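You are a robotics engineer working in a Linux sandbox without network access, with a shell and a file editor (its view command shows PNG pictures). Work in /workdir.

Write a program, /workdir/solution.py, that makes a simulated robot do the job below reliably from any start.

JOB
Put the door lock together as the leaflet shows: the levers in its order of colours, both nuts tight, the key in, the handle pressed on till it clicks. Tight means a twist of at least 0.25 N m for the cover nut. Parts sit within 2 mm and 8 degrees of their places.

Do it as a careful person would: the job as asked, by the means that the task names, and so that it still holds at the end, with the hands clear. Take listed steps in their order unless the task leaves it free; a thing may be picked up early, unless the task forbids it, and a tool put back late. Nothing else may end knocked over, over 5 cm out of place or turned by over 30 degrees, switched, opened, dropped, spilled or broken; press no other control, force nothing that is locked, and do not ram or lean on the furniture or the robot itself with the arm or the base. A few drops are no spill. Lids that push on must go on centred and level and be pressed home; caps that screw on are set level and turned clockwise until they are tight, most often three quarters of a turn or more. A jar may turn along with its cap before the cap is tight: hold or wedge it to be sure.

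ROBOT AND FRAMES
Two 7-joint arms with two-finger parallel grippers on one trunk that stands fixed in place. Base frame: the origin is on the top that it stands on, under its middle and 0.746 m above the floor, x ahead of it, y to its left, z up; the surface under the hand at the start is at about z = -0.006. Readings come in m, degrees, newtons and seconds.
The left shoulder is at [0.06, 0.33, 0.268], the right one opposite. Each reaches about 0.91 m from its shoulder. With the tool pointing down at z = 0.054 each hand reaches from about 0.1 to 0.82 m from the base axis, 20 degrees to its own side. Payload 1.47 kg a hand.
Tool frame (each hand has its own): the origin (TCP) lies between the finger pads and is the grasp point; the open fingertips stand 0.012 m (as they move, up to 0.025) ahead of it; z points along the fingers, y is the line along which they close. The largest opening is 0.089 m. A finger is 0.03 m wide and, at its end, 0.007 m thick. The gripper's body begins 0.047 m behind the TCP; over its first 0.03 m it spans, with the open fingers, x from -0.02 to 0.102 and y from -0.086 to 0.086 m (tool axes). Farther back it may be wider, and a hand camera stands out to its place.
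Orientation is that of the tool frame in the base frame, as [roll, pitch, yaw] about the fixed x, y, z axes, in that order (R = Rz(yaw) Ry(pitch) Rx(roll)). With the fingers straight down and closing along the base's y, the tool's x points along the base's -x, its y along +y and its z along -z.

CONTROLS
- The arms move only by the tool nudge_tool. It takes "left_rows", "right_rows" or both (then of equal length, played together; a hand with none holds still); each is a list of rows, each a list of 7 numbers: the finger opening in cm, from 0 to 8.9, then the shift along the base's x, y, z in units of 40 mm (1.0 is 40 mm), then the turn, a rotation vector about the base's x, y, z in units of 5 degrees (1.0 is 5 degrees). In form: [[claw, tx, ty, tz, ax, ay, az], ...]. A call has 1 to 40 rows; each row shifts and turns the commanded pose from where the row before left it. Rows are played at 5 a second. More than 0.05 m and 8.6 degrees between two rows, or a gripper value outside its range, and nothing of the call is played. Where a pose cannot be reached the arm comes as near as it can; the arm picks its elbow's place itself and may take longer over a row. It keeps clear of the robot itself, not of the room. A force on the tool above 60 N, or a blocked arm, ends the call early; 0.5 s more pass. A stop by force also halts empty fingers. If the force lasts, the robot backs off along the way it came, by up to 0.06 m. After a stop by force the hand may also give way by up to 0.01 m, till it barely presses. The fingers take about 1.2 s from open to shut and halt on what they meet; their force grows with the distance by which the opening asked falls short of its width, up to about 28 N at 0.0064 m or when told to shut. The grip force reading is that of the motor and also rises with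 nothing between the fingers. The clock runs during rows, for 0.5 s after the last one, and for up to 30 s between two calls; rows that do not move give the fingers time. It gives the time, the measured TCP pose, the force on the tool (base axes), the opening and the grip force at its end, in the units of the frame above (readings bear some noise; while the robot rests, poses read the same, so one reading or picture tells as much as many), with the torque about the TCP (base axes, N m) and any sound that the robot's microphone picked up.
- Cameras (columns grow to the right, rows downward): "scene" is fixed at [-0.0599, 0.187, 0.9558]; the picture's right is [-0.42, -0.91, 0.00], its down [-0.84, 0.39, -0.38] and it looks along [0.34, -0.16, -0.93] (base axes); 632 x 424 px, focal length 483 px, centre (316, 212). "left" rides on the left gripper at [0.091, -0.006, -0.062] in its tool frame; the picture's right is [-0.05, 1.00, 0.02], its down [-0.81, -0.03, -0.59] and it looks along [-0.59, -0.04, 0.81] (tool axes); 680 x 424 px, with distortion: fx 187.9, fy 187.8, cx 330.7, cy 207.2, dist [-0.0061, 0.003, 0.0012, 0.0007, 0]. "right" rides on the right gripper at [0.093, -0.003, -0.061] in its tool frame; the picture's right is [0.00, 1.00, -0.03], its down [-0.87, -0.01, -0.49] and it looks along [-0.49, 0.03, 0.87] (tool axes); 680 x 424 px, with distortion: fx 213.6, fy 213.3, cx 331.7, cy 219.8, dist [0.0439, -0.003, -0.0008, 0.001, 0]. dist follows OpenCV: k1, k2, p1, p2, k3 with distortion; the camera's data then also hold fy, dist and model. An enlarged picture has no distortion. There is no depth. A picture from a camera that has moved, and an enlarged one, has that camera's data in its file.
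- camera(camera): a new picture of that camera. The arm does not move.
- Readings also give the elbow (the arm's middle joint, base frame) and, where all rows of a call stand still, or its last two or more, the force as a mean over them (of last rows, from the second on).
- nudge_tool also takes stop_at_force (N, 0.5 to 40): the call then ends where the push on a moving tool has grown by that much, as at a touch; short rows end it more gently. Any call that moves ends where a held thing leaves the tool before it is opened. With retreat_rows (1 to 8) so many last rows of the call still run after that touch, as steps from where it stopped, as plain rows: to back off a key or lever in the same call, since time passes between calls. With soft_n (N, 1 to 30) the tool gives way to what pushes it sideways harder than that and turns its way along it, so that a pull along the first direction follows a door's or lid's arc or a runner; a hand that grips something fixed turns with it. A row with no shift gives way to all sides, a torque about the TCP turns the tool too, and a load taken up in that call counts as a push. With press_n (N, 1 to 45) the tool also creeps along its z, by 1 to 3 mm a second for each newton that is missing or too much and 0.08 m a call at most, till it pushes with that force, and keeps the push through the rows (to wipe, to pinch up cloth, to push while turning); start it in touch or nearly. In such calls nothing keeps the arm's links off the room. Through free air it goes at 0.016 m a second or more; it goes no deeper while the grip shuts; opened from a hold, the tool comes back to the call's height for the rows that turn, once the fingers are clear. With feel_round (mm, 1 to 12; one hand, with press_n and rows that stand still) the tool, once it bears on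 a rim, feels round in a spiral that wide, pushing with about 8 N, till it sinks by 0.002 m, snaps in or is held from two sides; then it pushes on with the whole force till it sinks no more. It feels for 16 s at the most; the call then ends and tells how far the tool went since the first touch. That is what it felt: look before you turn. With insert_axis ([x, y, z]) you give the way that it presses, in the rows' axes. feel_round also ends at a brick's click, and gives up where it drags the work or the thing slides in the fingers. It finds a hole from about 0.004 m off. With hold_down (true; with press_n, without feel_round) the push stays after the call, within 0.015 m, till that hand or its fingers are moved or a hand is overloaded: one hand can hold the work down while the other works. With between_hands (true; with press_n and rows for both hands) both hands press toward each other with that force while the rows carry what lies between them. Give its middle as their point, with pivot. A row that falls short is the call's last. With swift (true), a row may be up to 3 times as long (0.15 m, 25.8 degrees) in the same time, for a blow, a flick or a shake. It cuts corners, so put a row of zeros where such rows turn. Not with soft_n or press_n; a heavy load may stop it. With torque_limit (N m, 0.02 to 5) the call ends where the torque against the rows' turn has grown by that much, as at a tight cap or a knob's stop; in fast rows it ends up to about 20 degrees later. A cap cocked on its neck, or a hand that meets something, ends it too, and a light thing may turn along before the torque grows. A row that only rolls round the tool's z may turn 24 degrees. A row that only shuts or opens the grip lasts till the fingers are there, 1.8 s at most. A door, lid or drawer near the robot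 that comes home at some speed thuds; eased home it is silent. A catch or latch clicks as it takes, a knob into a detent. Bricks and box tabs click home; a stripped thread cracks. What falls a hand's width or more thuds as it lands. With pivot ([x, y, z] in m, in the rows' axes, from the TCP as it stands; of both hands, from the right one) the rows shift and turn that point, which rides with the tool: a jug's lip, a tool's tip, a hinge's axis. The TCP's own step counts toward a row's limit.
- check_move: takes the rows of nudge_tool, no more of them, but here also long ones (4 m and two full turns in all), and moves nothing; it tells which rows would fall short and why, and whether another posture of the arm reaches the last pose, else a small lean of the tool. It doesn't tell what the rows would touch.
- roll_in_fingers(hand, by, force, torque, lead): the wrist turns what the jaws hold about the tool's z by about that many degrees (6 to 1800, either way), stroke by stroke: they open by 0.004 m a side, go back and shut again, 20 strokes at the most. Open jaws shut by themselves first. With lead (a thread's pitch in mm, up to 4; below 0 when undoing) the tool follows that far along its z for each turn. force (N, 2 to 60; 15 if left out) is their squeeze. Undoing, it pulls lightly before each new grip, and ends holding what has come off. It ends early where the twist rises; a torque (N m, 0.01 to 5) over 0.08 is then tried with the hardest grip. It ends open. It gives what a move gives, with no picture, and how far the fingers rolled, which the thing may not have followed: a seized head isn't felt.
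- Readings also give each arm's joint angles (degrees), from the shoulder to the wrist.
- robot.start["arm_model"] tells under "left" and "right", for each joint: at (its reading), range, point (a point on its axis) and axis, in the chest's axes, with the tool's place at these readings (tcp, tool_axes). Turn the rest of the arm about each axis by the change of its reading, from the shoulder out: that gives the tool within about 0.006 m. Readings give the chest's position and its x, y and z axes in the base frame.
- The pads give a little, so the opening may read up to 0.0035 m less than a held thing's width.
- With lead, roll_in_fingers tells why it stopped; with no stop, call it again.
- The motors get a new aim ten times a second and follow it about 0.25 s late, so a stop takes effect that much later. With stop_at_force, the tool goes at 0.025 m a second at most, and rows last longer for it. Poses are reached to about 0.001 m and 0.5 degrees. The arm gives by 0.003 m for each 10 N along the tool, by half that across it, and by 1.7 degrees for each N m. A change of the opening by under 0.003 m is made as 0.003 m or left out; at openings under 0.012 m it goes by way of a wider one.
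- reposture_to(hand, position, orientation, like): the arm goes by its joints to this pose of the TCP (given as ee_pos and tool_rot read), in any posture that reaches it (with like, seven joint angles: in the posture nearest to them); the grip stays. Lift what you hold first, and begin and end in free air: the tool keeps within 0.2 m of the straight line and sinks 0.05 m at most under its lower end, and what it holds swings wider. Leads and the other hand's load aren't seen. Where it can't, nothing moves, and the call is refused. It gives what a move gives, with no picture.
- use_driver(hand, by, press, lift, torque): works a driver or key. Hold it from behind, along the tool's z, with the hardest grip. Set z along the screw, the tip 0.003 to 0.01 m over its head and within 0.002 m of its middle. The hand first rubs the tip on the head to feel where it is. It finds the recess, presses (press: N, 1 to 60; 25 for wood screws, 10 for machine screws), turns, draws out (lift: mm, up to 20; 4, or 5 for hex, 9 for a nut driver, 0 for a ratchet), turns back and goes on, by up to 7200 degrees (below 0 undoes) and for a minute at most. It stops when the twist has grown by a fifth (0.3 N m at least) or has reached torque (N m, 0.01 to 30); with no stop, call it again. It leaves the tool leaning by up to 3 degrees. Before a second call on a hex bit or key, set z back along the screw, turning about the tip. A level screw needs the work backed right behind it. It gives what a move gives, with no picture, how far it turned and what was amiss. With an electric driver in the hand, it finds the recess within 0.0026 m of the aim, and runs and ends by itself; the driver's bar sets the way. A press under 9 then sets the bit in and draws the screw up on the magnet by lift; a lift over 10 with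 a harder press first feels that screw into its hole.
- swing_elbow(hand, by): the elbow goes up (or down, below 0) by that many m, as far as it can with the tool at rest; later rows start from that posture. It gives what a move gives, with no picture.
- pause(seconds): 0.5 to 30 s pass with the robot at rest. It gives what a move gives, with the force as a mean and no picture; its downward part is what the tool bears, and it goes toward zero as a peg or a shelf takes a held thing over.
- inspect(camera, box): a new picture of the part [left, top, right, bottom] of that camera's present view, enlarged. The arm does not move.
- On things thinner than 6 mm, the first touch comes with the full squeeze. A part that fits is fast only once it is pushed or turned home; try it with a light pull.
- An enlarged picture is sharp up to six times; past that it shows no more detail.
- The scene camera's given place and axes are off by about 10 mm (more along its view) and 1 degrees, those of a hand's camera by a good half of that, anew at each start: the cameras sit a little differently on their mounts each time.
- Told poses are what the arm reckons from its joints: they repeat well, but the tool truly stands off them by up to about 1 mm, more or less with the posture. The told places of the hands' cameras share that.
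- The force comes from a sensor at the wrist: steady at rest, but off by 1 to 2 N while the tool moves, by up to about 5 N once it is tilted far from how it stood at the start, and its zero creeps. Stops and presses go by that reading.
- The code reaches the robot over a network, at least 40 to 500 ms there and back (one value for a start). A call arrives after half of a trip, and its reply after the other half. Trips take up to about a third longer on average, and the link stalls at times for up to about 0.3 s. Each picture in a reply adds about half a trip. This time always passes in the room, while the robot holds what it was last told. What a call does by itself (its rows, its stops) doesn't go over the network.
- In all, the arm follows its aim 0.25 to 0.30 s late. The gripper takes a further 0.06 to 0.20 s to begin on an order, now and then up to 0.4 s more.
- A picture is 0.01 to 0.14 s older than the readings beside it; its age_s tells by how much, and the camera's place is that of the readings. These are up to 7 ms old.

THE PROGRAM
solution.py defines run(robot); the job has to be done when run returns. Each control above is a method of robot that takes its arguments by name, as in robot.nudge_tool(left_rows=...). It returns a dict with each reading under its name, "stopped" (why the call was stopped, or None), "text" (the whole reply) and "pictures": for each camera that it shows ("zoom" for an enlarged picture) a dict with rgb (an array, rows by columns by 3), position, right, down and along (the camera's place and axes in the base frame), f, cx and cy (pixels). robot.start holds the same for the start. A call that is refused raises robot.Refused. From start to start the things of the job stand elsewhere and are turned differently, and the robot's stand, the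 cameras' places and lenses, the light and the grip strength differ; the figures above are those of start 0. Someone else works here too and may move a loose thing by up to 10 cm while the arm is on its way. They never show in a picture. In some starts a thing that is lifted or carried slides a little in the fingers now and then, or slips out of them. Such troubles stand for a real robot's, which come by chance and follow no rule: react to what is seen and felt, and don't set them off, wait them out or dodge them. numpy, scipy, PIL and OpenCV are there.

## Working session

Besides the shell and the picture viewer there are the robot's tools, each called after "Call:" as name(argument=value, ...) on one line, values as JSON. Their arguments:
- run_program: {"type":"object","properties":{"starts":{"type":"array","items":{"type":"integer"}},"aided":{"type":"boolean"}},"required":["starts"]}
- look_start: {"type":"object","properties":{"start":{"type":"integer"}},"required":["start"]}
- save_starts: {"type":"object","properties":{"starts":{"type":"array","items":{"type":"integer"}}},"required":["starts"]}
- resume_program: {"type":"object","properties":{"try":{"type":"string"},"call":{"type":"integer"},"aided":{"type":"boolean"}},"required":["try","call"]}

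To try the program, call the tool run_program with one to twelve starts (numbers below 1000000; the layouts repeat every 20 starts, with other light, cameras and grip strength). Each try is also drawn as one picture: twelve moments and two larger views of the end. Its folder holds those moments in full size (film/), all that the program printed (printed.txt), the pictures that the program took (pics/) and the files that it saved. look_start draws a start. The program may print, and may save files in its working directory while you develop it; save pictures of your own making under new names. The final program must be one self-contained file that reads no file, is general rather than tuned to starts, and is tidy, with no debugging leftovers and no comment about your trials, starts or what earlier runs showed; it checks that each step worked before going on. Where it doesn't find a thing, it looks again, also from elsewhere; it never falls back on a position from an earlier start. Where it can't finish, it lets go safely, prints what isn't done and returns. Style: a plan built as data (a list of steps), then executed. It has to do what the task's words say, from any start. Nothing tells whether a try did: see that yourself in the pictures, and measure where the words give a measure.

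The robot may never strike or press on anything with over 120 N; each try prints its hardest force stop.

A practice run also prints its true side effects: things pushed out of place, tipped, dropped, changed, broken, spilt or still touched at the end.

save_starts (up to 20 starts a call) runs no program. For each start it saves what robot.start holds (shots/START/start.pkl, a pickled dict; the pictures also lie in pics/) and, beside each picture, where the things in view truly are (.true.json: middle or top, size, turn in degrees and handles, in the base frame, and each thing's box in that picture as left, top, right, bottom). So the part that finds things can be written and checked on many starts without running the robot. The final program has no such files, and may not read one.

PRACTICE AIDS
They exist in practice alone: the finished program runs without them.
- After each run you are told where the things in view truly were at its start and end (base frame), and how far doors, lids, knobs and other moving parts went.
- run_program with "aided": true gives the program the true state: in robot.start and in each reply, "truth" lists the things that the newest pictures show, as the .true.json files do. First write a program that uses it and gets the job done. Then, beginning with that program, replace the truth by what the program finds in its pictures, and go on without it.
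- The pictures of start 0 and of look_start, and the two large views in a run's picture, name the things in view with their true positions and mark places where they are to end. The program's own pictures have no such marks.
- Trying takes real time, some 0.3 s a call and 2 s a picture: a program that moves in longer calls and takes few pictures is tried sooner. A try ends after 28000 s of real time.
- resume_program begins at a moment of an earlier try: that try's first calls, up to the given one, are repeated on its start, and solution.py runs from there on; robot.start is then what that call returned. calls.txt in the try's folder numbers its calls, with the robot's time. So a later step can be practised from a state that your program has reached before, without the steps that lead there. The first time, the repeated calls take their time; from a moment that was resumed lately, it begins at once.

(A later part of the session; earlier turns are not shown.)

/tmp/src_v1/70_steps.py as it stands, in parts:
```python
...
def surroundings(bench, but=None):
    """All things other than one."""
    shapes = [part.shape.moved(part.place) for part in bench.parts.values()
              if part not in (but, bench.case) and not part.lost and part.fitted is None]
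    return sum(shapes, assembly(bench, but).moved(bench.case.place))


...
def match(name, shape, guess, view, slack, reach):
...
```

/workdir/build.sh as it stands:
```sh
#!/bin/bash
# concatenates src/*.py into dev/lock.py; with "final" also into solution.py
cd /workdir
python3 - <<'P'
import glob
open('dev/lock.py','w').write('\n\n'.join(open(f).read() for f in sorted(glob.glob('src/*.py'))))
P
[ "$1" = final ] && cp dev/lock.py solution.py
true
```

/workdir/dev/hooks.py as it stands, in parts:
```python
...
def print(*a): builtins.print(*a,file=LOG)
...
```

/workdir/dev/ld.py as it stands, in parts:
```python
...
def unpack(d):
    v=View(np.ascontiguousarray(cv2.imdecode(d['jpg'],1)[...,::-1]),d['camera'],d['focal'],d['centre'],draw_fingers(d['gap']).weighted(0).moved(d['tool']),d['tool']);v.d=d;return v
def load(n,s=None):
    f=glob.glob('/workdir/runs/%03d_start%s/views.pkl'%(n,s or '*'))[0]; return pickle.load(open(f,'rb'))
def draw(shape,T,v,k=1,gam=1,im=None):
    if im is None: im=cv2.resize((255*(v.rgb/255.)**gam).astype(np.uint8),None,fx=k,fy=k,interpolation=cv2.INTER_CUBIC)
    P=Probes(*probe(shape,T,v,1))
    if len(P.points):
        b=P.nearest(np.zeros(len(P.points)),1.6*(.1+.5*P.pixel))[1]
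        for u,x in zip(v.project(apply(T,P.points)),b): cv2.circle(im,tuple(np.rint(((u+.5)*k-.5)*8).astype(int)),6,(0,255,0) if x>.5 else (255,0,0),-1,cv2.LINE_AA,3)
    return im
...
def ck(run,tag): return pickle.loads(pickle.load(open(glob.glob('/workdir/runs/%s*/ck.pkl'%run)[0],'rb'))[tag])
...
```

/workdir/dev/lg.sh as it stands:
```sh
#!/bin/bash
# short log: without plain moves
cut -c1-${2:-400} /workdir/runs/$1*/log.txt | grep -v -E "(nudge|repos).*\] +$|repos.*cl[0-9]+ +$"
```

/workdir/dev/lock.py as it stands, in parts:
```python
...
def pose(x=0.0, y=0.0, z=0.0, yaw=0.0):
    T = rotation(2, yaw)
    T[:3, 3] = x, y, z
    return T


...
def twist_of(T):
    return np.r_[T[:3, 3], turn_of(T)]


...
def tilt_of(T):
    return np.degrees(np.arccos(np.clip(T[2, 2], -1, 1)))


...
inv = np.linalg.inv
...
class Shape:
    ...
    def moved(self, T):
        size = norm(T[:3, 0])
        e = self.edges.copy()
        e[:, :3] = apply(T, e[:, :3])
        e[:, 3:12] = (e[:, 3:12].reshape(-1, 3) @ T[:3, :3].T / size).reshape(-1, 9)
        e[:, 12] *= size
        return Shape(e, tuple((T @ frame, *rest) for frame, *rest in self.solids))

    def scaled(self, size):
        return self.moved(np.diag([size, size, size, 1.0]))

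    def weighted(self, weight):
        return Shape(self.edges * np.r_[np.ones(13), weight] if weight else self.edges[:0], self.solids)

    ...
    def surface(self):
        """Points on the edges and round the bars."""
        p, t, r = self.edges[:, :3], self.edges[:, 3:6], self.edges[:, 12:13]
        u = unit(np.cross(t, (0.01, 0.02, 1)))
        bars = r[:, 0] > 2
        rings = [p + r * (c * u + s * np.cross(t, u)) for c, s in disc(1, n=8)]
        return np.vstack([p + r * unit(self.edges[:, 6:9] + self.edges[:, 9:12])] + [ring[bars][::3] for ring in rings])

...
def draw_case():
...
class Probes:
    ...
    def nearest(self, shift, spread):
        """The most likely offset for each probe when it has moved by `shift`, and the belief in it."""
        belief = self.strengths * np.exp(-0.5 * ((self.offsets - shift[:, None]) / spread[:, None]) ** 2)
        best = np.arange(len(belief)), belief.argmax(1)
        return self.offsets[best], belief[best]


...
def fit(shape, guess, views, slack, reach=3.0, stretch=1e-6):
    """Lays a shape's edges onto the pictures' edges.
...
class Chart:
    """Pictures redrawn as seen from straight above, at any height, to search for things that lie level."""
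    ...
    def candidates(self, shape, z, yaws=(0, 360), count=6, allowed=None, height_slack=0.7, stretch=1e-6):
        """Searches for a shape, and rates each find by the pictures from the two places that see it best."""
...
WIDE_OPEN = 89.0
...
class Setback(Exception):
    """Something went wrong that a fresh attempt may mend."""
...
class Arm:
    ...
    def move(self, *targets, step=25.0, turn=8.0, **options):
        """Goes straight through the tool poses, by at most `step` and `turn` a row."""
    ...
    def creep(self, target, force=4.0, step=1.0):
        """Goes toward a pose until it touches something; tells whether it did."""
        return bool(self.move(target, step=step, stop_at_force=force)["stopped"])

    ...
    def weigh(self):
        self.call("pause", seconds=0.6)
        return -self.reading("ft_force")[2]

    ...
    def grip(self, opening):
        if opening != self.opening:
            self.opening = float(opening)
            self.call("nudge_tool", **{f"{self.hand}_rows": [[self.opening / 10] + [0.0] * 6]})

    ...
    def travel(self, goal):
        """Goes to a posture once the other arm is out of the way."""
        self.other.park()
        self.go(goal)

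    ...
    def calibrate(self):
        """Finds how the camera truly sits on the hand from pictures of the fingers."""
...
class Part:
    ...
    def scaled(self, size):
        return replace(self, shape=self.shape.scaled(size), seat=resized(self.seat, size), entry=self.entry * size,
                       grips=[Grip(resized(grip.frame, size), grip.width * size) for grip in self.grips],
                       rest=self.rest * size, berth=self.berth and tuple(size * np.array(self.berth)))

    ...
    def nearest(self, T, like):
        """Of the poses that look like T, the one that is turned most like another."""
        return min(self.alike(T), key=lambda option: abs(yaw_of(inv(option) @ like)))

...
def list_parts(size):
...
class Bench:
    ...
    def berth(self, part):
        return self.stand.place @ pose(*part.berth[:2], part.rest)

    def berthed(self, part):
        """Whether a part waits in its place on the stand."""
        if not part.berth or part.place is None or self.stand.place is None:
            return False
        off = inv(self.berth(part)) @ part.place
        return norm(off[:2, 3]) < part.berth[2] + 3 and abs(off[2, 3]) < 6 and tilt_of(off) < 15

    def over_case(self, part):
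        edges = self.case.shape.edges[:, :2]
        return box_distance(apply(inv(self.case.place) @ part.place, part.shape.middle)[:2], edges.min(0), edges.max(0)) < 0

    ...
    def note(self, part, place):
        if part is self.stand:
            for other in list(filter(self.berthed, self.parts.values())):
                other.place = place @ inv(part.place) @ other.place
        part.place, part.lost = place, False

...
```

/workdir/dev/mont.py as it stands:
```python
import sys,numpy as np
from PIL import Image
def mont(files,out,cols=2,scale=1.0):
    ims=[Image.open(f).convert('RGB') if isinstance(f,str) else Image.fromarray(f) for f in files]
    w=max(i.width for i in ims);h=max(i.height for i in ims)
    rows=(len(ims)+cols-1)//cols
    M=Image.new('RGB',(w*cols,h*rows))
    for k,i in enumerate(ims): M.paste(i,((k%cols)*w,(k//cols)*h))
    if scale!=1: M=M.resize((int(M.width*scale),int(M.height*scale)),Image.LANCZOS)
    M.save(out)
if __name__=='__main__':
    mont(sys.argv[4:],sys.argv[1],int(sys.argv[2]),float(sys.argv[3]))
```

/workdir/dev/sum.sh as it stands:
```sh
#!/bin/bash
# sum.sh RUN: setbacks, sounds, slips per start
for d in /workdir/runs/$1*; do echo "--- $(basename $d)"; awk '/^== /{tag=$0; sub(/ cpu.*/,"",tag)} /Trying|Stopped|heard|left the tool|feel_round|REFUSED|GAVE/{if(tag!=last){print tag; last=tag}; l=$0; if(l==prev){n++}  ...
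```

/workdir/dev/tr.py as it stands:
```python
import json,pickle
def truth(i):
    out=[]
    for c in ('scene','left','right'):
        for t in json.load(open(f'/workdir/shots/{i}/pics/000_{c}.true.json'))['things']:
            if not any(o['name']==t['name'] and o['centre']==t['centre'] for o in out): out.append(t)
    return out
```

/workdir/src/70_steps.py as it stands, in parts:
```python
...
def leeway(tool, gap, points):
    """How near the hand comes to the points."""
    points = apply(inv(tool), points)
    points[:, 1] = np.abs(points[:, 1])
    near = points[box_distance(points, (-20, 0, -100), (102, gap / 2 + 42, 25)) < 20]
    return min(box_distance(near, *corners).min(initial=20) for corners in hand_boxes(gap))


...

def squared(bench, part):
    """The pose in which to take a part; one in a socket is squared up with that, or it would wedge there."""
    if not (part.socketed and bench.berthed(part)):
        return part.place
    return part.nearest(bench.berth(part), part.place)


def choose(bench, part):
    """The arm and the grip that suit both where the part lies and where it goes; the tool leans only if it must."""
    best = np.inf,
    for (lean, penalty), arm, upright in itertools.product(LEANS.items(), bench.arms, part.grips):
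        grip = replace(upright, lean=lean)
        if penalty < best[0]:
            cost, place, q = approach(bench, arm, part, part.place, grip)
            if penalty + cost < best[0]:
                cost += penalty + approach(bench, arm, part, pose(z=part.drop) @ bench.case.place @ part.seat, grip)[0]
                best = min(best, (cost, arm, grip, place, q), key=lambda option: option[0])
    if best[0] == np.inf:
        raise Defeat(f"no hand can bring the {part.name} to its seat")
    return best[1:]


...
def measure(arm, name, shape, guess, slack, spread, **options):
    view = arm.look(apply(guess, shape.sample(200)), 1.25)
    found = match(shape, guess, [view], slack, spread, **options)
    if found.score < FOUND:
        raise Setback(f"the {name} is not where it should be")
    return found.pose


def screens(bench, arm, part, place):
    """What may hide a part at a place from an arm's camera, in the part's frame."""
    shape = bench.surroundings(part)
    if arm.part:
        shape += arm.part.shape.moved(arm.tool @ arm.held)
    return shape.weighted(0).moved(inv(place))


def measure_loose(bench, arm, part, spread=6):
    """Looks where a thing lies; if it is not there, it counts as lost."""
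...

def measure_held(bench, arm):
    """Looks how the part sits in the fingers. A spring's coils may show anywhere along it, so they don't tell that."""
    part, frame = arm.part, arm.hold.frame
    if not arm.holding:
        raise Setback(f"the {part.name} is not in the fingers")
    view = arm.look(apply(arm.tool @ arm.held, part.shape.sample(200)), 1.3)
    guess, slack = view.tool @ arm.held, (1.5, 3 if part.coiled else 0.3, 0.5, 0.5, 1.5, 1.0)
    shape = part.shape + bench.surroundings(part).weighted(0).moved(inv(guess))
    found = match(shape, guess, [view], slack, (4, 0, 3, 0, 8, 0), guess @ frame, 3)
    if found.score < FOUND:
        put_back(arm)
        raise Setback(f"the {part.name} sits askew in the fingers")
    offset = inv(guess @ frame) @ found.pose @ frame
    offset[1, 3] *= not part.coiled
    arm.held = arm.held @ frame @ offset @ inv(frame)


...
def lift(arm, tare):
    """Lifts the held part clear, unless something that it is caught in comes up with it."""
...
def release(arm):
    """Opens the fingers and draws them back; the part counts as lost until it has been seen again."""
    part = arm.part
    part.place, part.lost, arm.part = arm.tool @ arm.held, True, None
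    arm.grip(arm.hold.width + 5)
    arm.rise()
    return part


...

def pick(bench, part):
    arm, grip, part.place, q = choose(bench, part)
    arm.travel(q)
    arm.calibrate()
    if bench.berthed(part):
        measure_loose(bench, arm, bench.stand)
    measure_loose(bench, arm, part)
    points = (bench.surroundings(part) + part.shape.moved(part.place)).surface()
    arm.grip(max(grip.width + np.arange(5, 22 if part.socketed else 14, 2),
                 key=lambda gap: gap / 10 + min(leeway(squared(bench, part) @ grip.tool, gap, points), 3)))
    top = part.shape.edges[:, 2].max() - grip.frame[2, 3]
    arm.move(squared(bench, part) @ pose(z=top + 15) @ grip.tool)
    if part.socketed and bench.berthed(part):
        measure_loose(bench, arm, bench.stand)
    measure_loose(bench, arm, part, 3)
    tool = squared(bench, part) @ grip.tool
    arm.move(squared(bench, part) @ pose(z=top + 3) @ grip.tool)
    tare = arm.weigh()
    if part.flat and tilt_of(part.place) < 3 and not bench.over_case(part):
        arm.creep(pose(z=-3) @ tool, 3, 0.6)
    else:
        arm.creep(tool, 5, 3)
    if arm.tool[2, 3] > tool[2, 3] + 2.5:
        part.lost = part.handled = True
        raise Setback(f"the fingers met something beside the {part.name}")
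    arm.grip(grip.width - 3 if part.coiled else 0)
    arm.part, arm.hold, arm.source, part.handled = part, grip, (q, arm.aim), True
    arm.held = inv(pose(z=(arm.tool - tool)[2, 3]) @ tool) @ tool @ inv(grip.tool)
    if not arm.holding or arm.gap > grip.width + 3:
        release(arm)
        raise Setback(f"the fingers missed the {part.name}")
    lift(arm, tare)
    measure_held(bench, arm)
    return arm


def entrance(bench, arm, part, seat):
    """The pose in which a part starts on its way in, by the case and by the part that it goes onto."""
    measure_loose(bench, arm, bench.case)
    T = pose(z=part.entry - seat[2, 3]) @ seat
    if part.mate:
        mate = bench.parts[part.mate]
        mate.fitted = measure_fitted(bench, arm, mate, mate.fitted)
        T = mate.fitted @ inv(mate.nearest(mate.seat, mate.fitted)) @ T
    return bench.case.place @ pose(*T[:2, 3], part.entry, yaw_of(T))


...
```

View /workdir/dev/a.png

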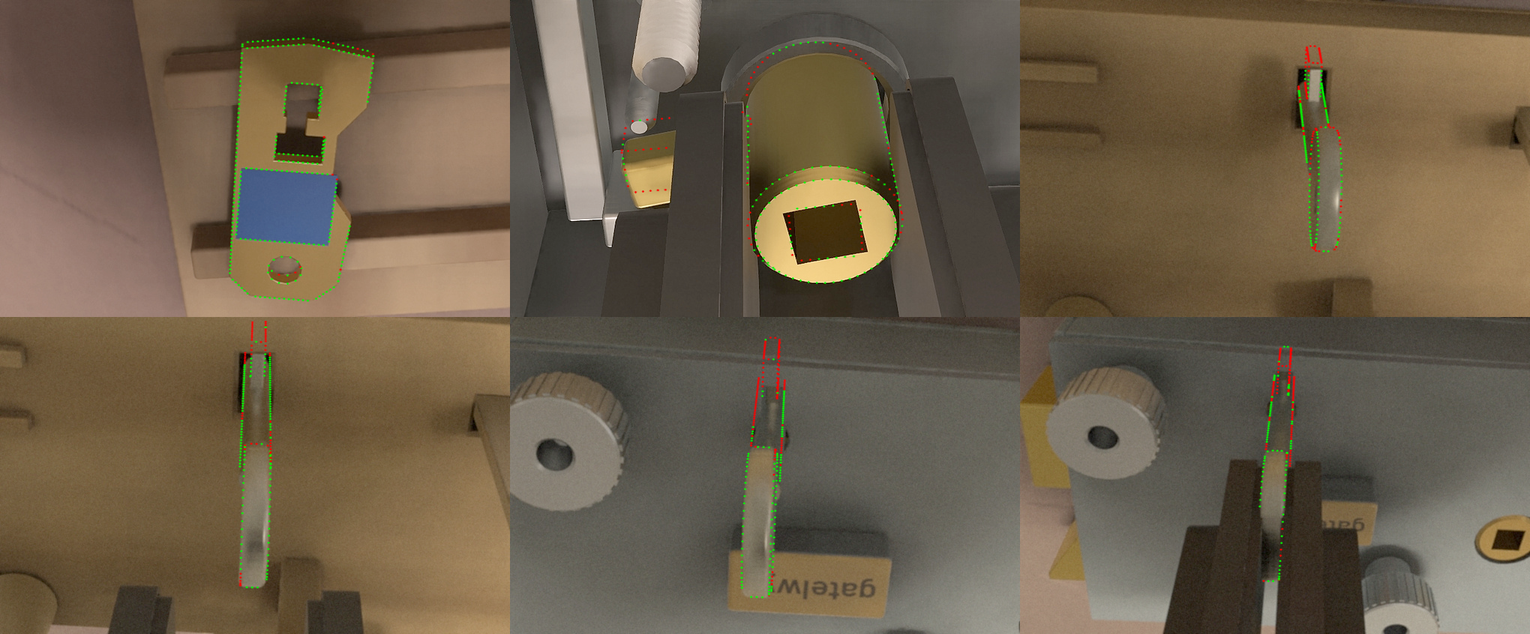

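```bash
cd /workdir && python3 - <<'E'
import re
def sub(f,a,b,n=1):
    s=open(f).read(); assert s.count(a)==n or n==0,(f,a,s.count(a)); open(f,'w').write(s.replace(a,b))
f='src/70_steps.py'
s=open(f).read();a=s.index('def squared');b=s.index('def choose');open(f,'w').write(s[:a]+s[b:])
sub(f,'(4, 0, 3, 0, 8, 0), guess @ frame, 3)','(4, 0, 0, 0, 8, 6), guess @ frame, 3)')
sub(f,'''def measure_held(bench, arm):''','''def measure_waiting(bench, arm, part, spread):
    """Looks where a part is to be taken from. One in a socket of the stand can only lean and turn there."""
    if bench.berthed(part):
        measure_loose(bench, arm, bench.stand)
        if part.socketed:
            foot = pose(*bench.berth(part)[:3, 3])
            part.place[:3, 3], part.lost = foot[:3, 3], True
            shape = part.shape + screens(bench, arm, part, part.place)
            bench.note(part, measure(arm, part.name, shape, part.place, (0.6, 0.6, 0.4, 3, 3, 4), (0, 0, 0, 5, 5, 8),
                                     frame=foot))
            return
    measure_loose(bench, arm, part, spread)


def measure_held(bench, arm):''')
s=open(f).read();a=s.index('def pick');b=s.index('def entrance')
open(f,'w').write(s[:a]+'''def pick(bench, part):
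    arm, grip, part.place, q = choose(bench, part)
    arm.travel(q)
    arm.calibrate()
    measure_waiting(bench, arm, part, 6)
    points = (bench.surroundings(part) + part.shape.moved(part.place)).surface()
    arm.grip(max(grip.width + np.arange(5, 14, 2),
                 key=lambda gap: gap / 5 + min(leeway(part.place @ grip.tool, gap, points), 3)))
    top = part.shape.edges[:, 2].max() - grip.frame[2, 3]
    arm.move(part.place @ pose(z=top + 15) @ grip.tool)
    measure_waiting(bench, arm, part, 3)
    arm.move(part.place @ pose(z=top + 3) @ grip.tool)
    tool, tare = part.place @ grip.tool, arm.weigh()
    if part.flat and tilt_of(part.place) < 3 and not bench.over_case(part):
        arm.creep(pose(z=-3) @ tool, 3, 0.6)
    else:
        arm.creep(tool, 5, 3)
    shortfall, part.handled = (arm.tool - tool)[2, 3], True
    if shortfall > 2.5:
        part.lost = True
        raise Setback(f"the fingers met something beside the {part.name}")
    arm.grip(grip.width - 3 if part.coiled else 0)
    arm.part, arm.hold, arm.held = part, grip, inv(pose(z=shortfall) @ tool) @ part.place
    if not arm.holding or arm.gap > grip.width + 3:
        release(arm)
        raise Setback(f"the fingers missed the {part.name}")
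    if part.socketed and bench.berthed(part):
        arm.move(pose(z=1.5) @ part.nearest(bench.berth(part), part.place) @ inv(arm.held), turn=3)
    arm.source = q, arm.aim
    lift(arm, tare)
    measure_held(bench, arm)
    return arm


'''+s[b:])
sub(f,'    arm.grip(arm.hold.width + 5)\n','    arm.grip(min(max(arm.hold.width, arm.gap) + 5, WIDE_OPEN))\n')
E
./build.sh; cd dev; cat > t10.py <<'E'
from ld import *
ims=[]
for r,s,tag,L in ((31,45,'set_in key',(('key',180),('key',181),('spindle',193),('spindle',194))),):
  D=load(r,s);b=ck('%03d_start%d'%(r,s),tag)['bench'];PP=list_parts(b.size);S=b.parts['stand'].place
  for nm,n in L:
    v=unpack(D['views'][n]);P=PP[nm]
    f=match(PP['stand'].shape,S,[v],(2.5,2.5,.7,.1,.1,2.5),(6,6,0,0,0,3),sure=.9);print('stand %.2f'%f.score,twist_of(inv(S)@f.pose));S=f.pose
    B=S@pose(*P.berth[:2],P.rest);sh=P.shape+PP['stand'].shape.weighted(0).moved(inv(B)@S)
    f=match(sh,B,[v],(.6,.6,.4,3,3,4),(0,0,0,5,5,8),pose(*B[:3,3]));print(nm,'%.2f'%f.score,twist_of(inv(B)@f.pose))
    ims.append(draw(sh,f.pose,v,1,.7,draw(PP['stand'].shape,S,v,1,.7)))
mont(ims,'a.png',2,1)
E
OMP_NUM_THREADS=1 python3 t10.py
```

```text
stand 0.60 [-7.4   0.07 -0.37 -0.   -0.02 -0.72]
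key 0.63 [ 0.43  0.3  -0.01  3.11 -2.62  1.17]
stand 0.55 [-0.17  0.42 -0.4  -0.   -0.01 -0.27]
key 0.74 [ 0.55  0.09 -0.01  2.91 -2.57  0.46]
stand 0.70 [ 0.91  1.   -0.14  0.   -0.01  0.19]
spindle 0.71 [-0.03  0.02 -0.   -0.    0.25 12.09]
stand 0.69 [-0.59  0.05 -0.24  0.   -0.01 -0.01]
spindle 0.61 [ 0.01  0.03 -0.01 -0.03  0.14 11.6 ]
```

View /workdir/dev/a.png

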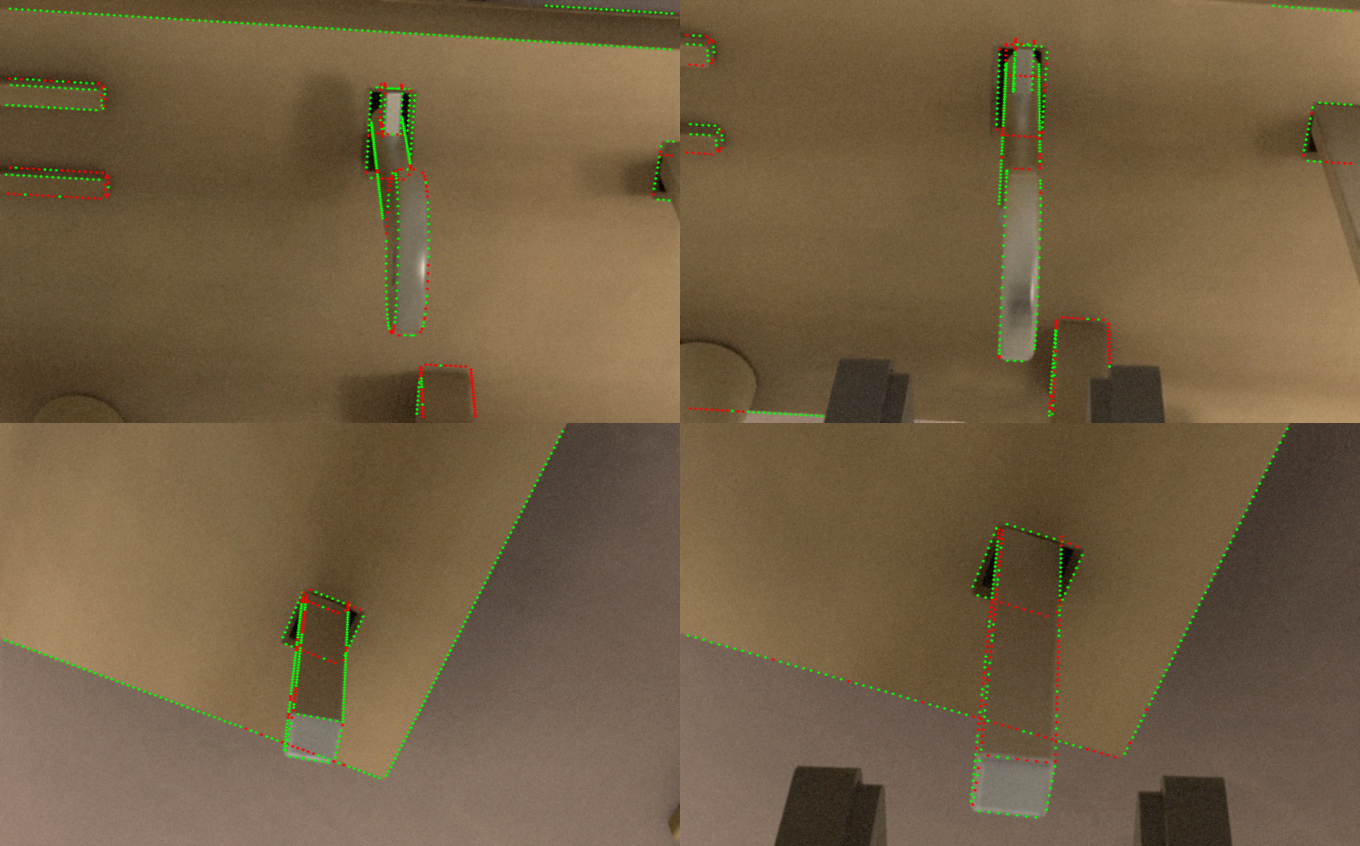

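Call:
run_program(starts=[45,48])

```text
start 45: the program ran to its end; ended at 571 s after 400 calls; force stops 0; side effects: none; picture: runs/033_start45/film.png
truly, at the start (base frame, m): lock case middle [0.315, 0.05, 0.011], turned -90.0 degrees; red lock lever middle [0.219, 0.184, 0.007], turned 129.0 degrees; yellow lock lever middle [0.319, 0.246, 0.007], turned 125.0 degrees; green lock lever middle [0.263, 0.216, 0.007], turned -60.0 degrees; blue lock lever middle [0.166, 0.152, 0.007], turned -55.0 degrees; latch bolt middle [0.428, 0.031, 0.001], turned -97.0 degrees; dead bolt middle [0.484, 0.092, 0.002], turned -88.0 degrees; brass follower middle [0.215, 0.376, 0.004], turned -118.0 degrees; nylon spacer middle [0.415, 0.316, -0.005], turned -122.0 degrees; handle rose middle [0.467, 0.305, -0.004], turned -94.0 degrees; lock cover middle [0.305, -0.178, 0.015], turned 99.0 degrees; square spindle middle [0.428, -0.126, 0.023], turned -156.0 degrees; door key middle [0.438, -0.177, 0.032], turned -78.0 degrees; coil spring middle [0.466, -0.227, 0.018], turned 113.0 degrees; cover nut middle [0.388, 0.399, 0.001], turned 136.0 degrees; cover nut middle [0.449, 0.253, 0.001], turned 110.0 degrees
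truly, at the end (base frame, m): lock case middle [0.317, 0.053, 0.011], turned -90.0 degrees; red lock lever middle [0.306, 0.04, 0.0], turned -90.0 degrees; yellow lock lever middle [0.306, 0.04, 0.003], turned -90.0 degrees; green lock lever middle [0.306, 0.04, 0.006], turned -90.0 degrees; blue lock lever middle [0.306, 0.04, 0.008], turned -90.0 degrees; latch bolt middle [0.347, 0.041, 0.004], turned -90.0 degrees; dead bolt middle [0.306, 0.021, 0.004], turned -90.0 degrees; brass follower middle [0.333, 0.102, 0.007], turned -90.0 degrees; nylon spacer middle [0.305, 0.063, 0.013], turned -32.0 degrees; handle rose middle [0.467, 0.305, -0.004], turned -94.0 degrees; lock cover middle [0.317, 0.052, 0.023], turned -89.0 degrees; square spindle middle [0.427, -0.121, 0.023], turned -156.0 degrees; door key middle [0.434, -0.171, 0.032], turned -80.0 degrees; coil spring middle [0.344, 0.013, 0.006], turned -90.0 degrees; cover nut middle [0.388, 0.399, 0.001], turned 136.0 degrees; cover nut middle [0.449, 0.253, 0.001], turned 110.0 degrees

start 48: the program ran to its end; ended at 632 s after 461 calls; force stops 0; side effects: none; picture: runs/033_start48/film.png
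truly, at the start (base frame, m): lock case middle [0.226, -0.285, 0.017], turned -81.0 degrees; red lock lever middle [0.19, -0.149, 0.013], turned -80.0 degrees; yellow lock lever middle [0.364, -0.116, 0.013], turned -73.0 degrees; green lock lever middle [0.247, -0.136, 0.013], turned -78.0 degrees; blue lock lever middle [0.308, -0.125, 0.013], turned -77.0 degrees; latch bolt middle [0.451, -0.316, 0.006], turned 59.0 degrees; dead bolt middle [0.358, -0.313, 0.006], turned 109.0 degrees; brass follower middle [0.255, 0.015, 0.009], turned -81.0 degrees; nylon spacer middle [0.268, -0.022, -0.001], turned -123.0 degrees; handle rose middle [0.33, 0.039, 0.0], turned -83.0 degrees; lock cover middle [0.099, -0.497, 0.019], turned 117.0 degrees; square spindle middle [0.365, -0.518, 0.029], turned 156.0 degrees; door key middle [0.354, -0.572, 0.038], turned -106.0 degrees; coil spring middle [0.342, -0.636, 0.024], turned 79.0 degrees; cover nut middle [0.492, -0.027, 0.006], turned 109.0 degrees; cover nut middle [0.483, -0.163, 0.006], turned 115.0 degrees
truly, at the end (base frame, m): lock case middle [0.226, -0.285, 0.017], turned -81.0 degrees; yellow lock lever middle [0.216, -0.299, 0.008], turned -82.0 degrees; green lock lever middle [0.216, -0.299, 0.011], turned -82.0 degrees; blue lock lever middle [0.216, -0.3, 0.014], turned -81.0 degrees; latch bolt middle [0.259, -0.293, 0.009], turned -81.0 degrees; dead bolt middle [0.219, -0.32, 0.009], turned -82.0 degrees; brass follower middle [0.233, -0.231, 0.012], turned -81.0 degrees; nylon spacer middle [0.212, -0.276, 0.018], turned -129.0 degrees; handle rose middle [0.33, 0.039, 0.0], turned -83.0 degrees; lock cover middle [0.225, -0.285, 0.029], turned -81.0 degrees; square spindle middle [0.365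, -0.518, 0.029], turned 156.0 degrees; door key middle [0.354, -0.572, 0.038], turned -106.0 degrees; coil spring middle [0.26, -0.324, 0.011], turned -81.0 degrees; cover nut middle [0.492, -0.027, 0.006], turned 109.0 degrees; cover nut middle [0.483, -0.163, 0.006], turned 115.0 degrees; door handle middle [0.396, -0.598, 0.047], turned -98.0 degrees
```

```bash
cd /workdir && sed -i 's/Trying|/Trying|Setback|LOOSE|CONFIRM|together|/' dev/sum.sh && dev/sum.sh 033 200; grep -E "FITTED|DEPTH" runs/033_start45/log.txt; dev/lg.sh 033_start45 160 | sed -n '/== set_in spring/,/== set_in dead/p'
```

```text
--- 033_start45
== set_in follower call 78
   #82 REFUSED the robot refused reposture_to: it found no way there; nothing moved
   #84 REFUSED the robot refused reposture_to: it found no way there; nothing moved
   #86 REFUSED the robot refused reposture_to: it found no way there; nothing moved
PRINT Setback: the robot refused reposture_to: it found no way there; nothing moved.
   #87 REFUSED the robot refused reposture_to: it found no way there; nothing moved
PRINT Setback: the robot refused reposture_to: it found no way there; nothing moved.
   #88 REFUSED the robot refused reposture_to: it found no way there; nothing moved
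   #90 REFUSED the robot refused reposture_to: it found no way there; nothing moved
   #92 REFUSED the robot refused reposture_to: it found no way there; nothing moved
PRINT Setback: the robot refused reposture_to: it found no way there; nothing moved.
== set_in cover call 320
PRINT Setback: the case is not where it should be.
PRINT Stopped: the case is nowhere to be found. Not done: put the cover on, put the first nut on, tighten the first nut, put the second nut on, tighten the second nut, put the key in, put the spindle 
--- 033_start48
PRINT Setback: the case is not where it was seen.
== set_in follower call 107
   #122 REFUSED the robot refused reposture_to: it found no way there; nothing moved
   #123 REFUSED the robot refused reposture_to: it found no way there; nothing moved
   #126 REFUSED the robot refused reposture_to: it found no way there; nothing moved
== set_in spring call 140
   #159 REFUSED the robot refused reposture_to: it found no way there; nothing moved
   #160 REFUSED the robot refused reposture_to: it found no way there; nothing moved
   #162 REFUSED the robot refused reposture_to: it found no way there; nothing moved
   #165 REFUSED the robot refused reposture_to: it found no way there; nothing moved
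   #166 REFUSED the robot refused reposture_to: it found no way there; nothing moved
== set_in second lever call 250
   #265 REFUSED the robot refused reposture_to: it found no way there; nothing moved
   #267 REFUSED the robot refused reposture_to: it found no way there; nothing moved
   #268 REFUSED the robot refused reposture_to: it found no way there; nothing moved
== set_in third lever call 283
   #299 REFUSED the robot refused reposture_to: it found no way there; nothing moved
   #300 REFUSED the robot refused reposture_to: it found no way there; nothing moved
   #303 REFUSED the robot refused reposture_to: it found no way there; nothing moved
== set_in fourth lever call 317
   #333 REFUSED the robot refused reposture_to: it found no way there; nothing moved
   #334 REFUSED the robot refused reposture_to: it found no way there; nothing moved
   #337 REFUSED the robot refused reposture_to: it found no way there; nothing moved
== set_in spacer call 351
   #367 REFUSED the robot refused reposture_to: it found no way there; nothing moved
   #369 REFUSED the robot refused reposture_to: it found no way there; nothing moved
   #370 REFUSED the robot refused reposture_to: it found no way there; nothing moved
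== set_in cover call 385
PRINT Setback: the case is not where it should be.
PRINT Stopped: the case is nowhere to be found. Not done: put the cover on, put the first nut on, tighten the first nut, put the second nut on, tighten the second nut, put the key in, put the spindle 
   DEPTH [ 0.58  0.84  2.15  0.22  0.   -0.21]
   FITTED latch bolt [-0.34  0.16 -0.07  0.02  0.21  0.61]
   DEPTH [ 0.    0.53 -0.5   0.03  0.18  0.08]
   FITTED follower [ 0.59 -0.4   0.01 -0.12  0.   -0.16]
   DEPTH [ 0.32  0.23 10.82 -0.11  0.11 -0.16]
   FITTED spring [-0.8   0.62 -0.08 -0.   -0.03 -2.7 ]
   DEPTH [-0.25  0.25  0.63  0.11 -0.1   0.16]
   FITTED dead bolt [-0.43 -0.08  0.21 -0.12 -0.01  0.04]
   DEPTH [-0.53  0.13  1.5   0.07  0.15 -0.09]
   FITTED first lever [ 0.75 -0.37  0.06 -0.   -0.18 -0.15]
   DEPTH [-0.77  0.52  1.09  0.13  0.31 -0.18]
   FITTED second lever [ 0.41 -0.37  0.02  0.01 -0.13 -0.25]
   DEPTH [-1.84  0.47  1.45  0.    0.47 -0.01]
   FITTED third lever [ 0.62 -0.43  0.04  0.02 -0.22 -0.06]
   DEPTH [-0.64 -0.46  1.38  0.07 -0.04  0.08]
   FITTED fourth lever [-0.19 -0.49  0.18  0.    0.26  0.05]
   DEPTH [ 0.08  0.04  1.12  0.   -0.07  0.11]
   FITTED spacer [-0.88  0.18  0.09  0.01  0.07  0.05]
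   DEPTH [ 0.66 -0.02  0.57 -0.04  0.09  0.28]
== set_in spring call 118 cpu 57
   choose left [ 0.  0. -3.  0.  0. 90.] lean 0 at [ 467. -232.   19.   -0.    0.  114.]
      fit18 v48 stand: 0.67 seen 494 [-0.33 -1.06 -0.7  -0.04 -0.01  0.04] 0.1s 
      fit19 v49 spring: 0.50 seen 342 [ 2.88  0.05 -0.    0.   -0.02 -1.14] 1.8s 
      fit20 v50 stand: 0.61 seen 393 [-0.16  0.24 -0.49 -0.03 -0.01 -0.08] 0.1s 
      fit21 v51 spring: 0.61 seen 339 [ 1.55 -2.03 -0.   -0.   -0.13 -0.45] 1.9s 
   #132 t192 l pause [ 466.1 -227.2   49.6] g40.0 F [-0.3 -0.4 -0.2] {'seconds': 0.6} 
   #133 t193 l nudge [ 466.  -226.9   39.1] g40.0 F [-0.4 -0.6  0.1] {'stop_at_force': 5} 
   #136 t198 l pause [ 466.4 -227.2   84.2] g26.8 F [-0.1 -0.4 -0.4] {'seconds': 0.6} 
      fit22 v52 spring: 0.60 seen 340 [-0.17 -0.4  -0.15 -0.03 -0.05 -0.09] 1.9s 
      held [-0.4  -0.    0.32 -0.05  0.03 -0.09] to seat [-236.08 -123.73   91.31   -0.08   -0.1    22.  ]
      fit23 v53 spring: 0.59 seen 339 [-0.14 -0.52 -0.06  0.01 -0.12 -0.13] 1.9s 
      held [-0.91 -0.    0.26 -0.17  0.02 -0.21] to seat [ 0.14 -1.65 91.34 -0.14 -0.07 -0.35]
      fit24 v54 case: 0.58 seen 1422 [ 0.12  0.49 -0.32  0.22 -0.01 -0.21] 0.1s 
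      fit25 v55 spring: 0.61 seen 337 [-0.18  0.47 -0.15 -0.04 -0.12  0.07] 1.9s 
      held [-0.45 -0.    0.11 -0.3   0.06 -0.14] to seat [ 0.12  0.08 28.07 -0.38 -0.19 -0.14]
      fit26 v56 case: 0.54 seen 1170 [-0.09 -0.37 -0.08  0.1   0.02 -0.07] 0.1s 
   #146 t212 l pause [342.6   8.7  44.8] g26.8 F [-0.3 -0.4 -0.4] {'seconds': 0.6} 
   #147 t215 l nudge [342.7   8.4  38.8] g26.8 F [ 0.1 -0.4  0.2] {'stop_at_force': 4.0} stopped in row 9 (left hand) TOUCH
   DEPTH [ 0.32  0.23 10.82 -0.11  0.11 -0.16]
      fit27 v57 case: 0.58 seen 1427 [ 0.08  0.57  0.09  0.12 -0.    0.09] 0.1s 
      fit28 v58 spring: 0.56 seen 342 [-0.8   0.62 -0.08 -0.   -0.03 -2.7 ] 1.8s 
   FITTED spring [-0.8   0.62 -0.08 -0.   -0.03 -2.7 ]
== tuck_in spring call 151 cpu 70
      fit29 v59 case: 0.67 seen 1436 [-0.06 -1.18  0.57 -0.1   0.06  0.1 ] 0.1s 
   #159 t235 r nudge [342.    8.5  35.5] g0.0 F [0.1 0.1 0.7] {'stop_at_force': 3} stopped in row 17 (right hand) TOUCH
== set_in dead bolt call 160 cpu 70
```

```bash
cd /workdir && sed -n '/== set_in follower/,/== set_in spring/p' runs/033_start45/log.txt | grep -E "repos|choose|REFU" | cut -c1-150; sed -n '/== set_in second lever/,/== set_in third/p' runs/033_start48/log.txt | grep -E "repos|choose|REFU" | cut -c1-150;  grep -n -E "^ *(82|83|84|85|86|87) " runs/033_start45/calls.txt | cut -c1-300; sed -n '1,/== set_in latch/p' runs/033_start48/log.txt | cut -c1-140 | head -30
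```

```text
   choose right [   0.    0.   20.   -0.   -0. -150.] lean -20 at [ 205.  379.   -8.    0.    0. -118.]
   #79 t126 l repos [296.6 350.2 594.3] g34.8 F [-0.1 -0.4 -0.1] [  4. -20.   0.  70.   0. 130.  -0.] cl132  
   #80 t129 r repos [409.8 -10.3 516.5] g88.8 F [0.1 0.3 0. ] [ 15.   1.  32.  70.  -7.  99. -11.] cl56  
   #81 t130 r repos [467.8 -92.  484.2] g88.8 F [ 0.3 -0.1 -0.1] [ 7. -2. 24. 79. -3. 94. -6.] cl29  
   #82 REFUSED the robot refused reposture_to: it found no way there; nothing moved
   #83 t132 r repos [439.3 177.2 340. ] g88.8 F [ 0.3 -0.2 -0.5] [38. 21. 19. 77. -5. 69. -8.] cl100  
   #84 REFUSED the robot refused reposture_to: it found no way there; nothing moved
   #85 t133 r repos [343.7 298.9 246.6] g88.8 F [0.2 0.2 0.2] [ 52.  32.  17.  77.  -6.  55. -10.] cl72  
   #86 REFUSED the robot refused reposture_to: it found no way there; nothing moved
PRINT Setback: the robot refused reposture_to: it found no way there; nothing moved.
   choose right [   0.    0.   20.   -0.   -0. -150.] lean -20 at [ 205.  379.   -8.    0.    0. -118.]
   #87 REFUSED the robot refused reposture_to: it found no way there; nothing moved
PRINT Setback: the robot refused reposture_to: it found no way there; nothing moved.
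   choose right [   0.    0.   20.   -0.   -0. -150.] lean -20 at [ 205.  379.   -8.    0.    0. -118.]
   #88 REFUSED the robot refused reposture_to: it found no way there; nothing moved
   #89 t137 r repos [259.6 338.1 154.5] g88.8 F [ 0.  -0.1 -0.2] [ 46.  47.  40.  75. -32.  57.   1.] cl66  
   #90 REFUSED the robot refused reposture_to: it found no way there; nothing moved
   #91 t139 r repos [226.7 357.8 138.8] g88.8 F [ 0.   0.1 -0.2] [ 44.  53.  50.  74. -43.  56.   5.] cl34  
   #92 REFUSED the robot refused reposture_to: it found no way there; nothing moved
PRINT Setback: the robot refused reposture_to: it found no way there; nothing moved.
   choose right [  0.   0.  20.  -0.  -0. -90.] lean -20 at [ 205.  379.   -8.    0.    0. -118.]
   #93 t142 r repos [203.9 379.5 144.9] g88.8 F [-0.1 -0.4 -0.3] [ 66.  59.  15.  45.   7.  73. -80.] cl29  
   #106 t157 r repos [321.4  98.9 145. ] g18.0 F [-0.1 -0.2 -0.7] [  37.   21.   17.  104.   11.   68. -132.] cl100  
   choose right [42.  0.  0.  0.  0.  0.] lean 0 at [356. -95.  13.   0.   0. -73.]
   #251 t366 r repos [ 368.8 -135.9  127. ] g30.4 F [ 0.  -0.2  0.2] [ 44. -12. -12. 147.  -3.  44. 107.] cl128  
   #264 t382 r repos [ 379.2 -137.6  290.1] g24.3 F [ 0.2 -0.5  0.1] [ 40. -20.  -8. 127.  -2.  74. 107.] cl128  
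   #265 REFUSED the robot refused reposture_to: it found no way there; nothing moved
   #266 t384 r repos [ 484.2 -104.8  394.9] g24.3 F [0.6 1.  0.7] [ 64. -38. -30. 145.  67.   4.  41.] cl128  
   #267 REFUSED the robot refused reposture_to: it found no way there; nothing moved
   #268 REFUSED the robot refused reposture_to: it found no way there; nothing moved
   #269 t385 r repos [ 486.5 -171.3  334.2] g24.3 F [0.1 0.1 0.4] [ 68. -42. -34. 150.  82. -12.  27.] cl128  
   #270 t387 r repos [ 441.4 -229.5  244.9] g24.3 F [0.3 0.3 0.6] [ 74. -45. -39. 154. 103. -29.   7.] cl128  
   #271 t388 r repos [ 218.5 -317.6  127.2] g24.3 F [ 0.2 -0.2  0.2] [ 86. -53. -51. 163. 137. -64. -27.] cl27  
82:82 132.0 s reposture_to
83:83 133.3 s reposture_to
84:84 136.9 s reposture_to
85:85 138.7 s reposture_to
86:86 142.3 s reposture_to
87:87 142.3 s inspect
   #3 t4 l repos [296.5 350.4 594.1] g89.0 F [ 0.6  0.  -0.3] [  2. -20.   2.  70.   1. 130.  -1.] cl130  
   #4 t6 r repos [ 458.2 -397.4  294.4] g89.0 F [ 0.1  0.2 -0.1] [-26. -20.  13. 128.   8.  66.  94.] cl104  
   #5 t9 r repos [330.7 204.4 304.6] g89.0 F [0.2 0.8 0.4] [ 54.   5.   6. 109.  16.  41. -40.] cl130  
   #12 t12 r repos [312.2 185.2 348. ] g89.0 F [0.1 0.9 0.4] [ 54.  -1.   7. 109.  16.  47. -40.] cl121  
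   #13 t15 r repos [ 219.6 -331.4  578.6] g89.0 F [ 0.2 -0.2 -0.3] [-38. -34.  19.  80.  -0. 135.   2.] cl130  
   #14 t17 l repos [343.9  54.1 308.1] g89.0 F [0.5 0.2 0.1] [-50. -33.  17. 143. -27.  51.  76.] cl130  
   #21 t22 l repos [296.3 351.2 593.8] g89.0 F [ 0.1 -0.1 -0.2] [  4. -20.   1.  70.  -0. 130.  -0.] cl130  
   #22 t25 r repos [ 335.5 -138.4  302.9] g89.0 F [ 0.1 -0.4 -0.1] [ 34. -10.  12. 115. -15.  98. 136.] cl130  
   #27 t31 r repos [307.1  37.4 375.7] g89.0 F [ 0.3  0.8 -0.1] [ 42. -22.   2. 123.  30.  64.  92.] cl126  
   #28 t32 r repos [421.3  23.9 485. ] g89.0 F [0.3 1.7 0.9] [ 50. -29.  -9. 131.  74.  24.  49.] cl93  
   #29 t35 r repos [ 223.4 -271.3  203.9] g89.0 F [0.4 0.2 0.1] [ 72. -36. -32. 148. 160. -65. -36.] cl38  
   #30 t36 r nudge [ 223.9 -271.1  203.9] g89.0 F [0.2 0.1 0.1]  
PRINT Setback: the case is not where it was seen.
   #32 t38 r repos [ 434.9 -172.4  300.8] g89.0 F [0.1 0.5 0.9] [ 72. -33. -28. 140. 124. -33. -38.] cl56  
   #33 t41 r repos [312.1 174.3 303.1] g89.0 F [0.2 0.9 0.4] [ 66.  -2.  -5. 117.  16.  40. -40.] cl126  
   #38 t42 r repos [293.8 155.1 343.6] g89.0 F [0.3 0.9 0.2] [ 65.  -8.  -4. 117.  16.  45. -40.] cl126  
   #39 t45 r repos [ 219.9 -331.1  578.5] g89.0 F [ 0.1  0.1 -0.1] [-38. -35.  20.  80.  -0. 135.   1.] cl126  
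   #40 t48 l repos [331.8  29.4 290.1] g89.0 F [0.  0.  0.4] [-50. -30.  13. 144. -30.  48.  76.] cl126  
   #45 t50 l repos [296.8 350.5 594. ] g89.0 F [ 0.3  0.5 -0.8] [  4. -20.   0.  70.   0. 130.  -0.] cl126  
   #46 t54 r repos [ 323.6 -162.6  302.9] g89.0 F [ 0.3 -0.3  0.4] [ 23. -16.  20. 120. -13.  96. 132.] cl126  
   #51 t61 r repos [309.2  19.7 374.1] g89.0 F [0.  1.2 0.6] [ 34. -27.   8. 127.  30.  62.  89.] cl125  
   #52 t63 r repos [420.2   6.5 489.1] g89.0 F [0.5 1.9 1.1] [ 45. -32.  -5. 134.  75.  23.  47.] cl89  
   #53 t66 r repos [ 225.4 -270.4  205. ] g89.0 F [0.7 0.3 0.5] [ 72. -36. -33. 148. 159. -65. -36.] cl38  
   #54 t66 r nudge [ 226.1 -270.3  205.1] g89.0 F [0.6 0.2 0.3]  
   #56 t68 r nudge [ 225.9 -270.4  165.3] g89.0 F [0.4 0.  0.4]  
   #58 t69 r nudge [ 225.9 -270.3  125.4] g89.0 F [0.3 0.3 0.4]  
   #60 t70 r nudge [ 226.1 -270.4   85.3] g89.0 F [0.4 0.3 0.5]  
   #62 t72 r nudge [ 225.9 -270.4  122.4] g89.0 F [0.2 0.4 0.3]  
   #63 t74 r repos [ 465.6 -267.7  255.2] g89.0 F [ 1.  -0.2  1.4] [ 48. -36. -27. 153. 111. -13.  -7.] cl46  
   #64 t77 r repos [ 335.  -500.7  303.7] g89.0 F [ 0.1 -0.4 -0.1] [-32. -38.  15. 142. -20.  70.  76.] cl40  
```

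```bash
cd /workdir/dev && cat > t10.py <<'E'
from ld import *
D=load(33,48);print([(i,d['call'],d['hand'][0],int(d['focal'])) for i,d in enumerate(D['views'][:18])])
V=[unpack(d) for d in D['views'][:17]];S=[v for v in V[:16] if v.focal<700]
shape=draw_case();chart=Chart(S,(10,-800),(640,540),2.5)
for r in chart.candidates(shape,-5,height_slack=6,stretch=.03)[:3]: print('%.2f %.3f'%(r.score,r.size),twist_of(r.pose))
r=chart.candidates(shape,-5,height_slack=6,stretch=.03)[0];f=r
for reach in(8,5,3): f=fit(shape.scaled(r.size),f.pose,[V[16]],(4,4,4,.5,.5,2),reach);print('%.2f'%f.score,twist_of(f.pose))
t=time.time();f=match(shape.scaled(r.size),r.pose,[V[16]],(4,4,4,.5,.5,2),(8,8,8,0,0,0),reach=6,sure=.6);print('%.2f'%f.score,twist_of(f.pose),time.time()-t)
E
OMP_NUM_THREADS=1 python3 t10.py; sed -n '1,/== set_in latch/p' ../runs/033_start48/log.txt | grep cand | cut -c1-110
```

```text
[(0, 6, 'r', 511), (1, 7, 'r', 468), (2, 8, 'r', 669), (3, 9, 'r', 668), (4, 10, 'r', 669), (5, 11, 'r', 668), (6, 15, 'l', 482), (7, 16, 'l', 516), (8, 17, 'l', 662), (9, 18, 'l', 664), (10, 19, 'l', 663), (11, 20, 'l', 664), (12, 23, 'r', 669), (13, 24, 'r', 668), (14, 25, 'r', 669), (15, 26, 'r', 668), (16, 31, 'r', 603), (17, 34, 'r', 669)]
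0.45 0.990 [ 223.89 -286.3    -0.55   -0.02   -0.05  -81.09]
0.31 1.036 [ 224.81 -283.7    -3.72   -0.03   -0.02   98.76]
0.24 1.000 [313.79 400.19  -3.63   0.     0.01 -97.31]
0.47 [ 226.04 -285.47    2.2    -0.19    0.39  -81.11]
0.46 [ 226.03 -285.46    2.18   -0.3     0.52  -81.11]
0.46 [ 226.01 -285.46    2.18   -0.37    0.57  -81.1 ]
0.73 [ 225.18 -288.42    7.35   -0.28   -0.17  -81.13] 1.1812448501586914
   cand stand 0.70(369,-590,-1 y-101 t0) 0.45(380,-593,-1 y78 t0) 0.44(367,-599,-1 y-101 t0) 0.41(377,-611,-2 
   cand cover 0.80(98,-498,13 y116 t0) 0.46(98,-498,13 y-63 t0) 0.43(101,-503,13 y117 t0) 0.39(404,132,-2 y176
   cand latch bolt 0.74(472,-278,-2 y58 t0) 0.38(213,132,-2 y-123 t0) 0.36(230,-181,-2 y-170 t0) 3s
   cand dead bolt 0.75(351,-295,-2 y108 t0) 0.35(401,92,-2 y-2 t0) 0.31(323,-139,-3 y16 t0) 2s
   cand first lever 0.86(184,-127,12 y-79 t0) 0.57(179,-125,-2 y-79 t0) 0.38(207,186,12 y56 t0) 0.37(227,225,-
   cand second lever 0.83(356,-95,12 y-72 t0) 0.54(357,-93,-2 y-72 t0) 0.37(234,226,12 y-123 t0) 0.35(234,229,
   cand third lever 0.90(240,-115,12 y-77 t0) 0.58(237,-114,-2 y-77 t0) 2s
   cand fourth lever 0.86(302,-103,12 y-76 t0) 0.54(301,-102,-2 y-77 t0) 2s
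   cand rose 0.55(330,38,-2 y0 t0) 1s
   cand follower 0.69(246,12,-2 y-82 t0) 0.51(246,12,-2 y102 t0) 0.48(246,12,-2 y-175 t0) 0.47(246,12,-2 y1 t0
   cand first nut 0.80(492,-27,-2 y0 t0) 0.77(482,-164,-2 y0 t0) 0.31(485,-24,-2 y0 t0) 0s
   cand second nut 0.77(482,-164,-2 y0 t0) 0s
   cand spacer 0.85(268,-22,-2 y0 t0) 0.30(354,102,-2 y0 t0) 0s
   cand stand 0.61(369,-589,-1 y-101 t0) 0.48(368,-593,-1 y-101 t0) 0.44(370,-585,-1 y-101 t0) 0.40(367,-598,-
   cand handle 0.61(388,-647,19 y-98 t0) 0.40(387,-652,19 y-98 t0) 0.40(390,-629,19 y-98 t0) 0.39(388,-641,19 
   cand spring 0.49(341,-638,24 y-99 t0) 0.49(341,-633,25 y-102 t0) 0.44(338,-642,25 y-103 t0) 0.43(342,-627,2
   cand key 0.71(353,-571,1 y-106 t0) 0.53(351,-570,1 y-106 t0) 0.32(358,-571,1 y-105 t0) 0s
   cand spindle 0.51(364,-518,1 y-115 t0) 0.36(366,-524,1 y-85 t0) 0s
```

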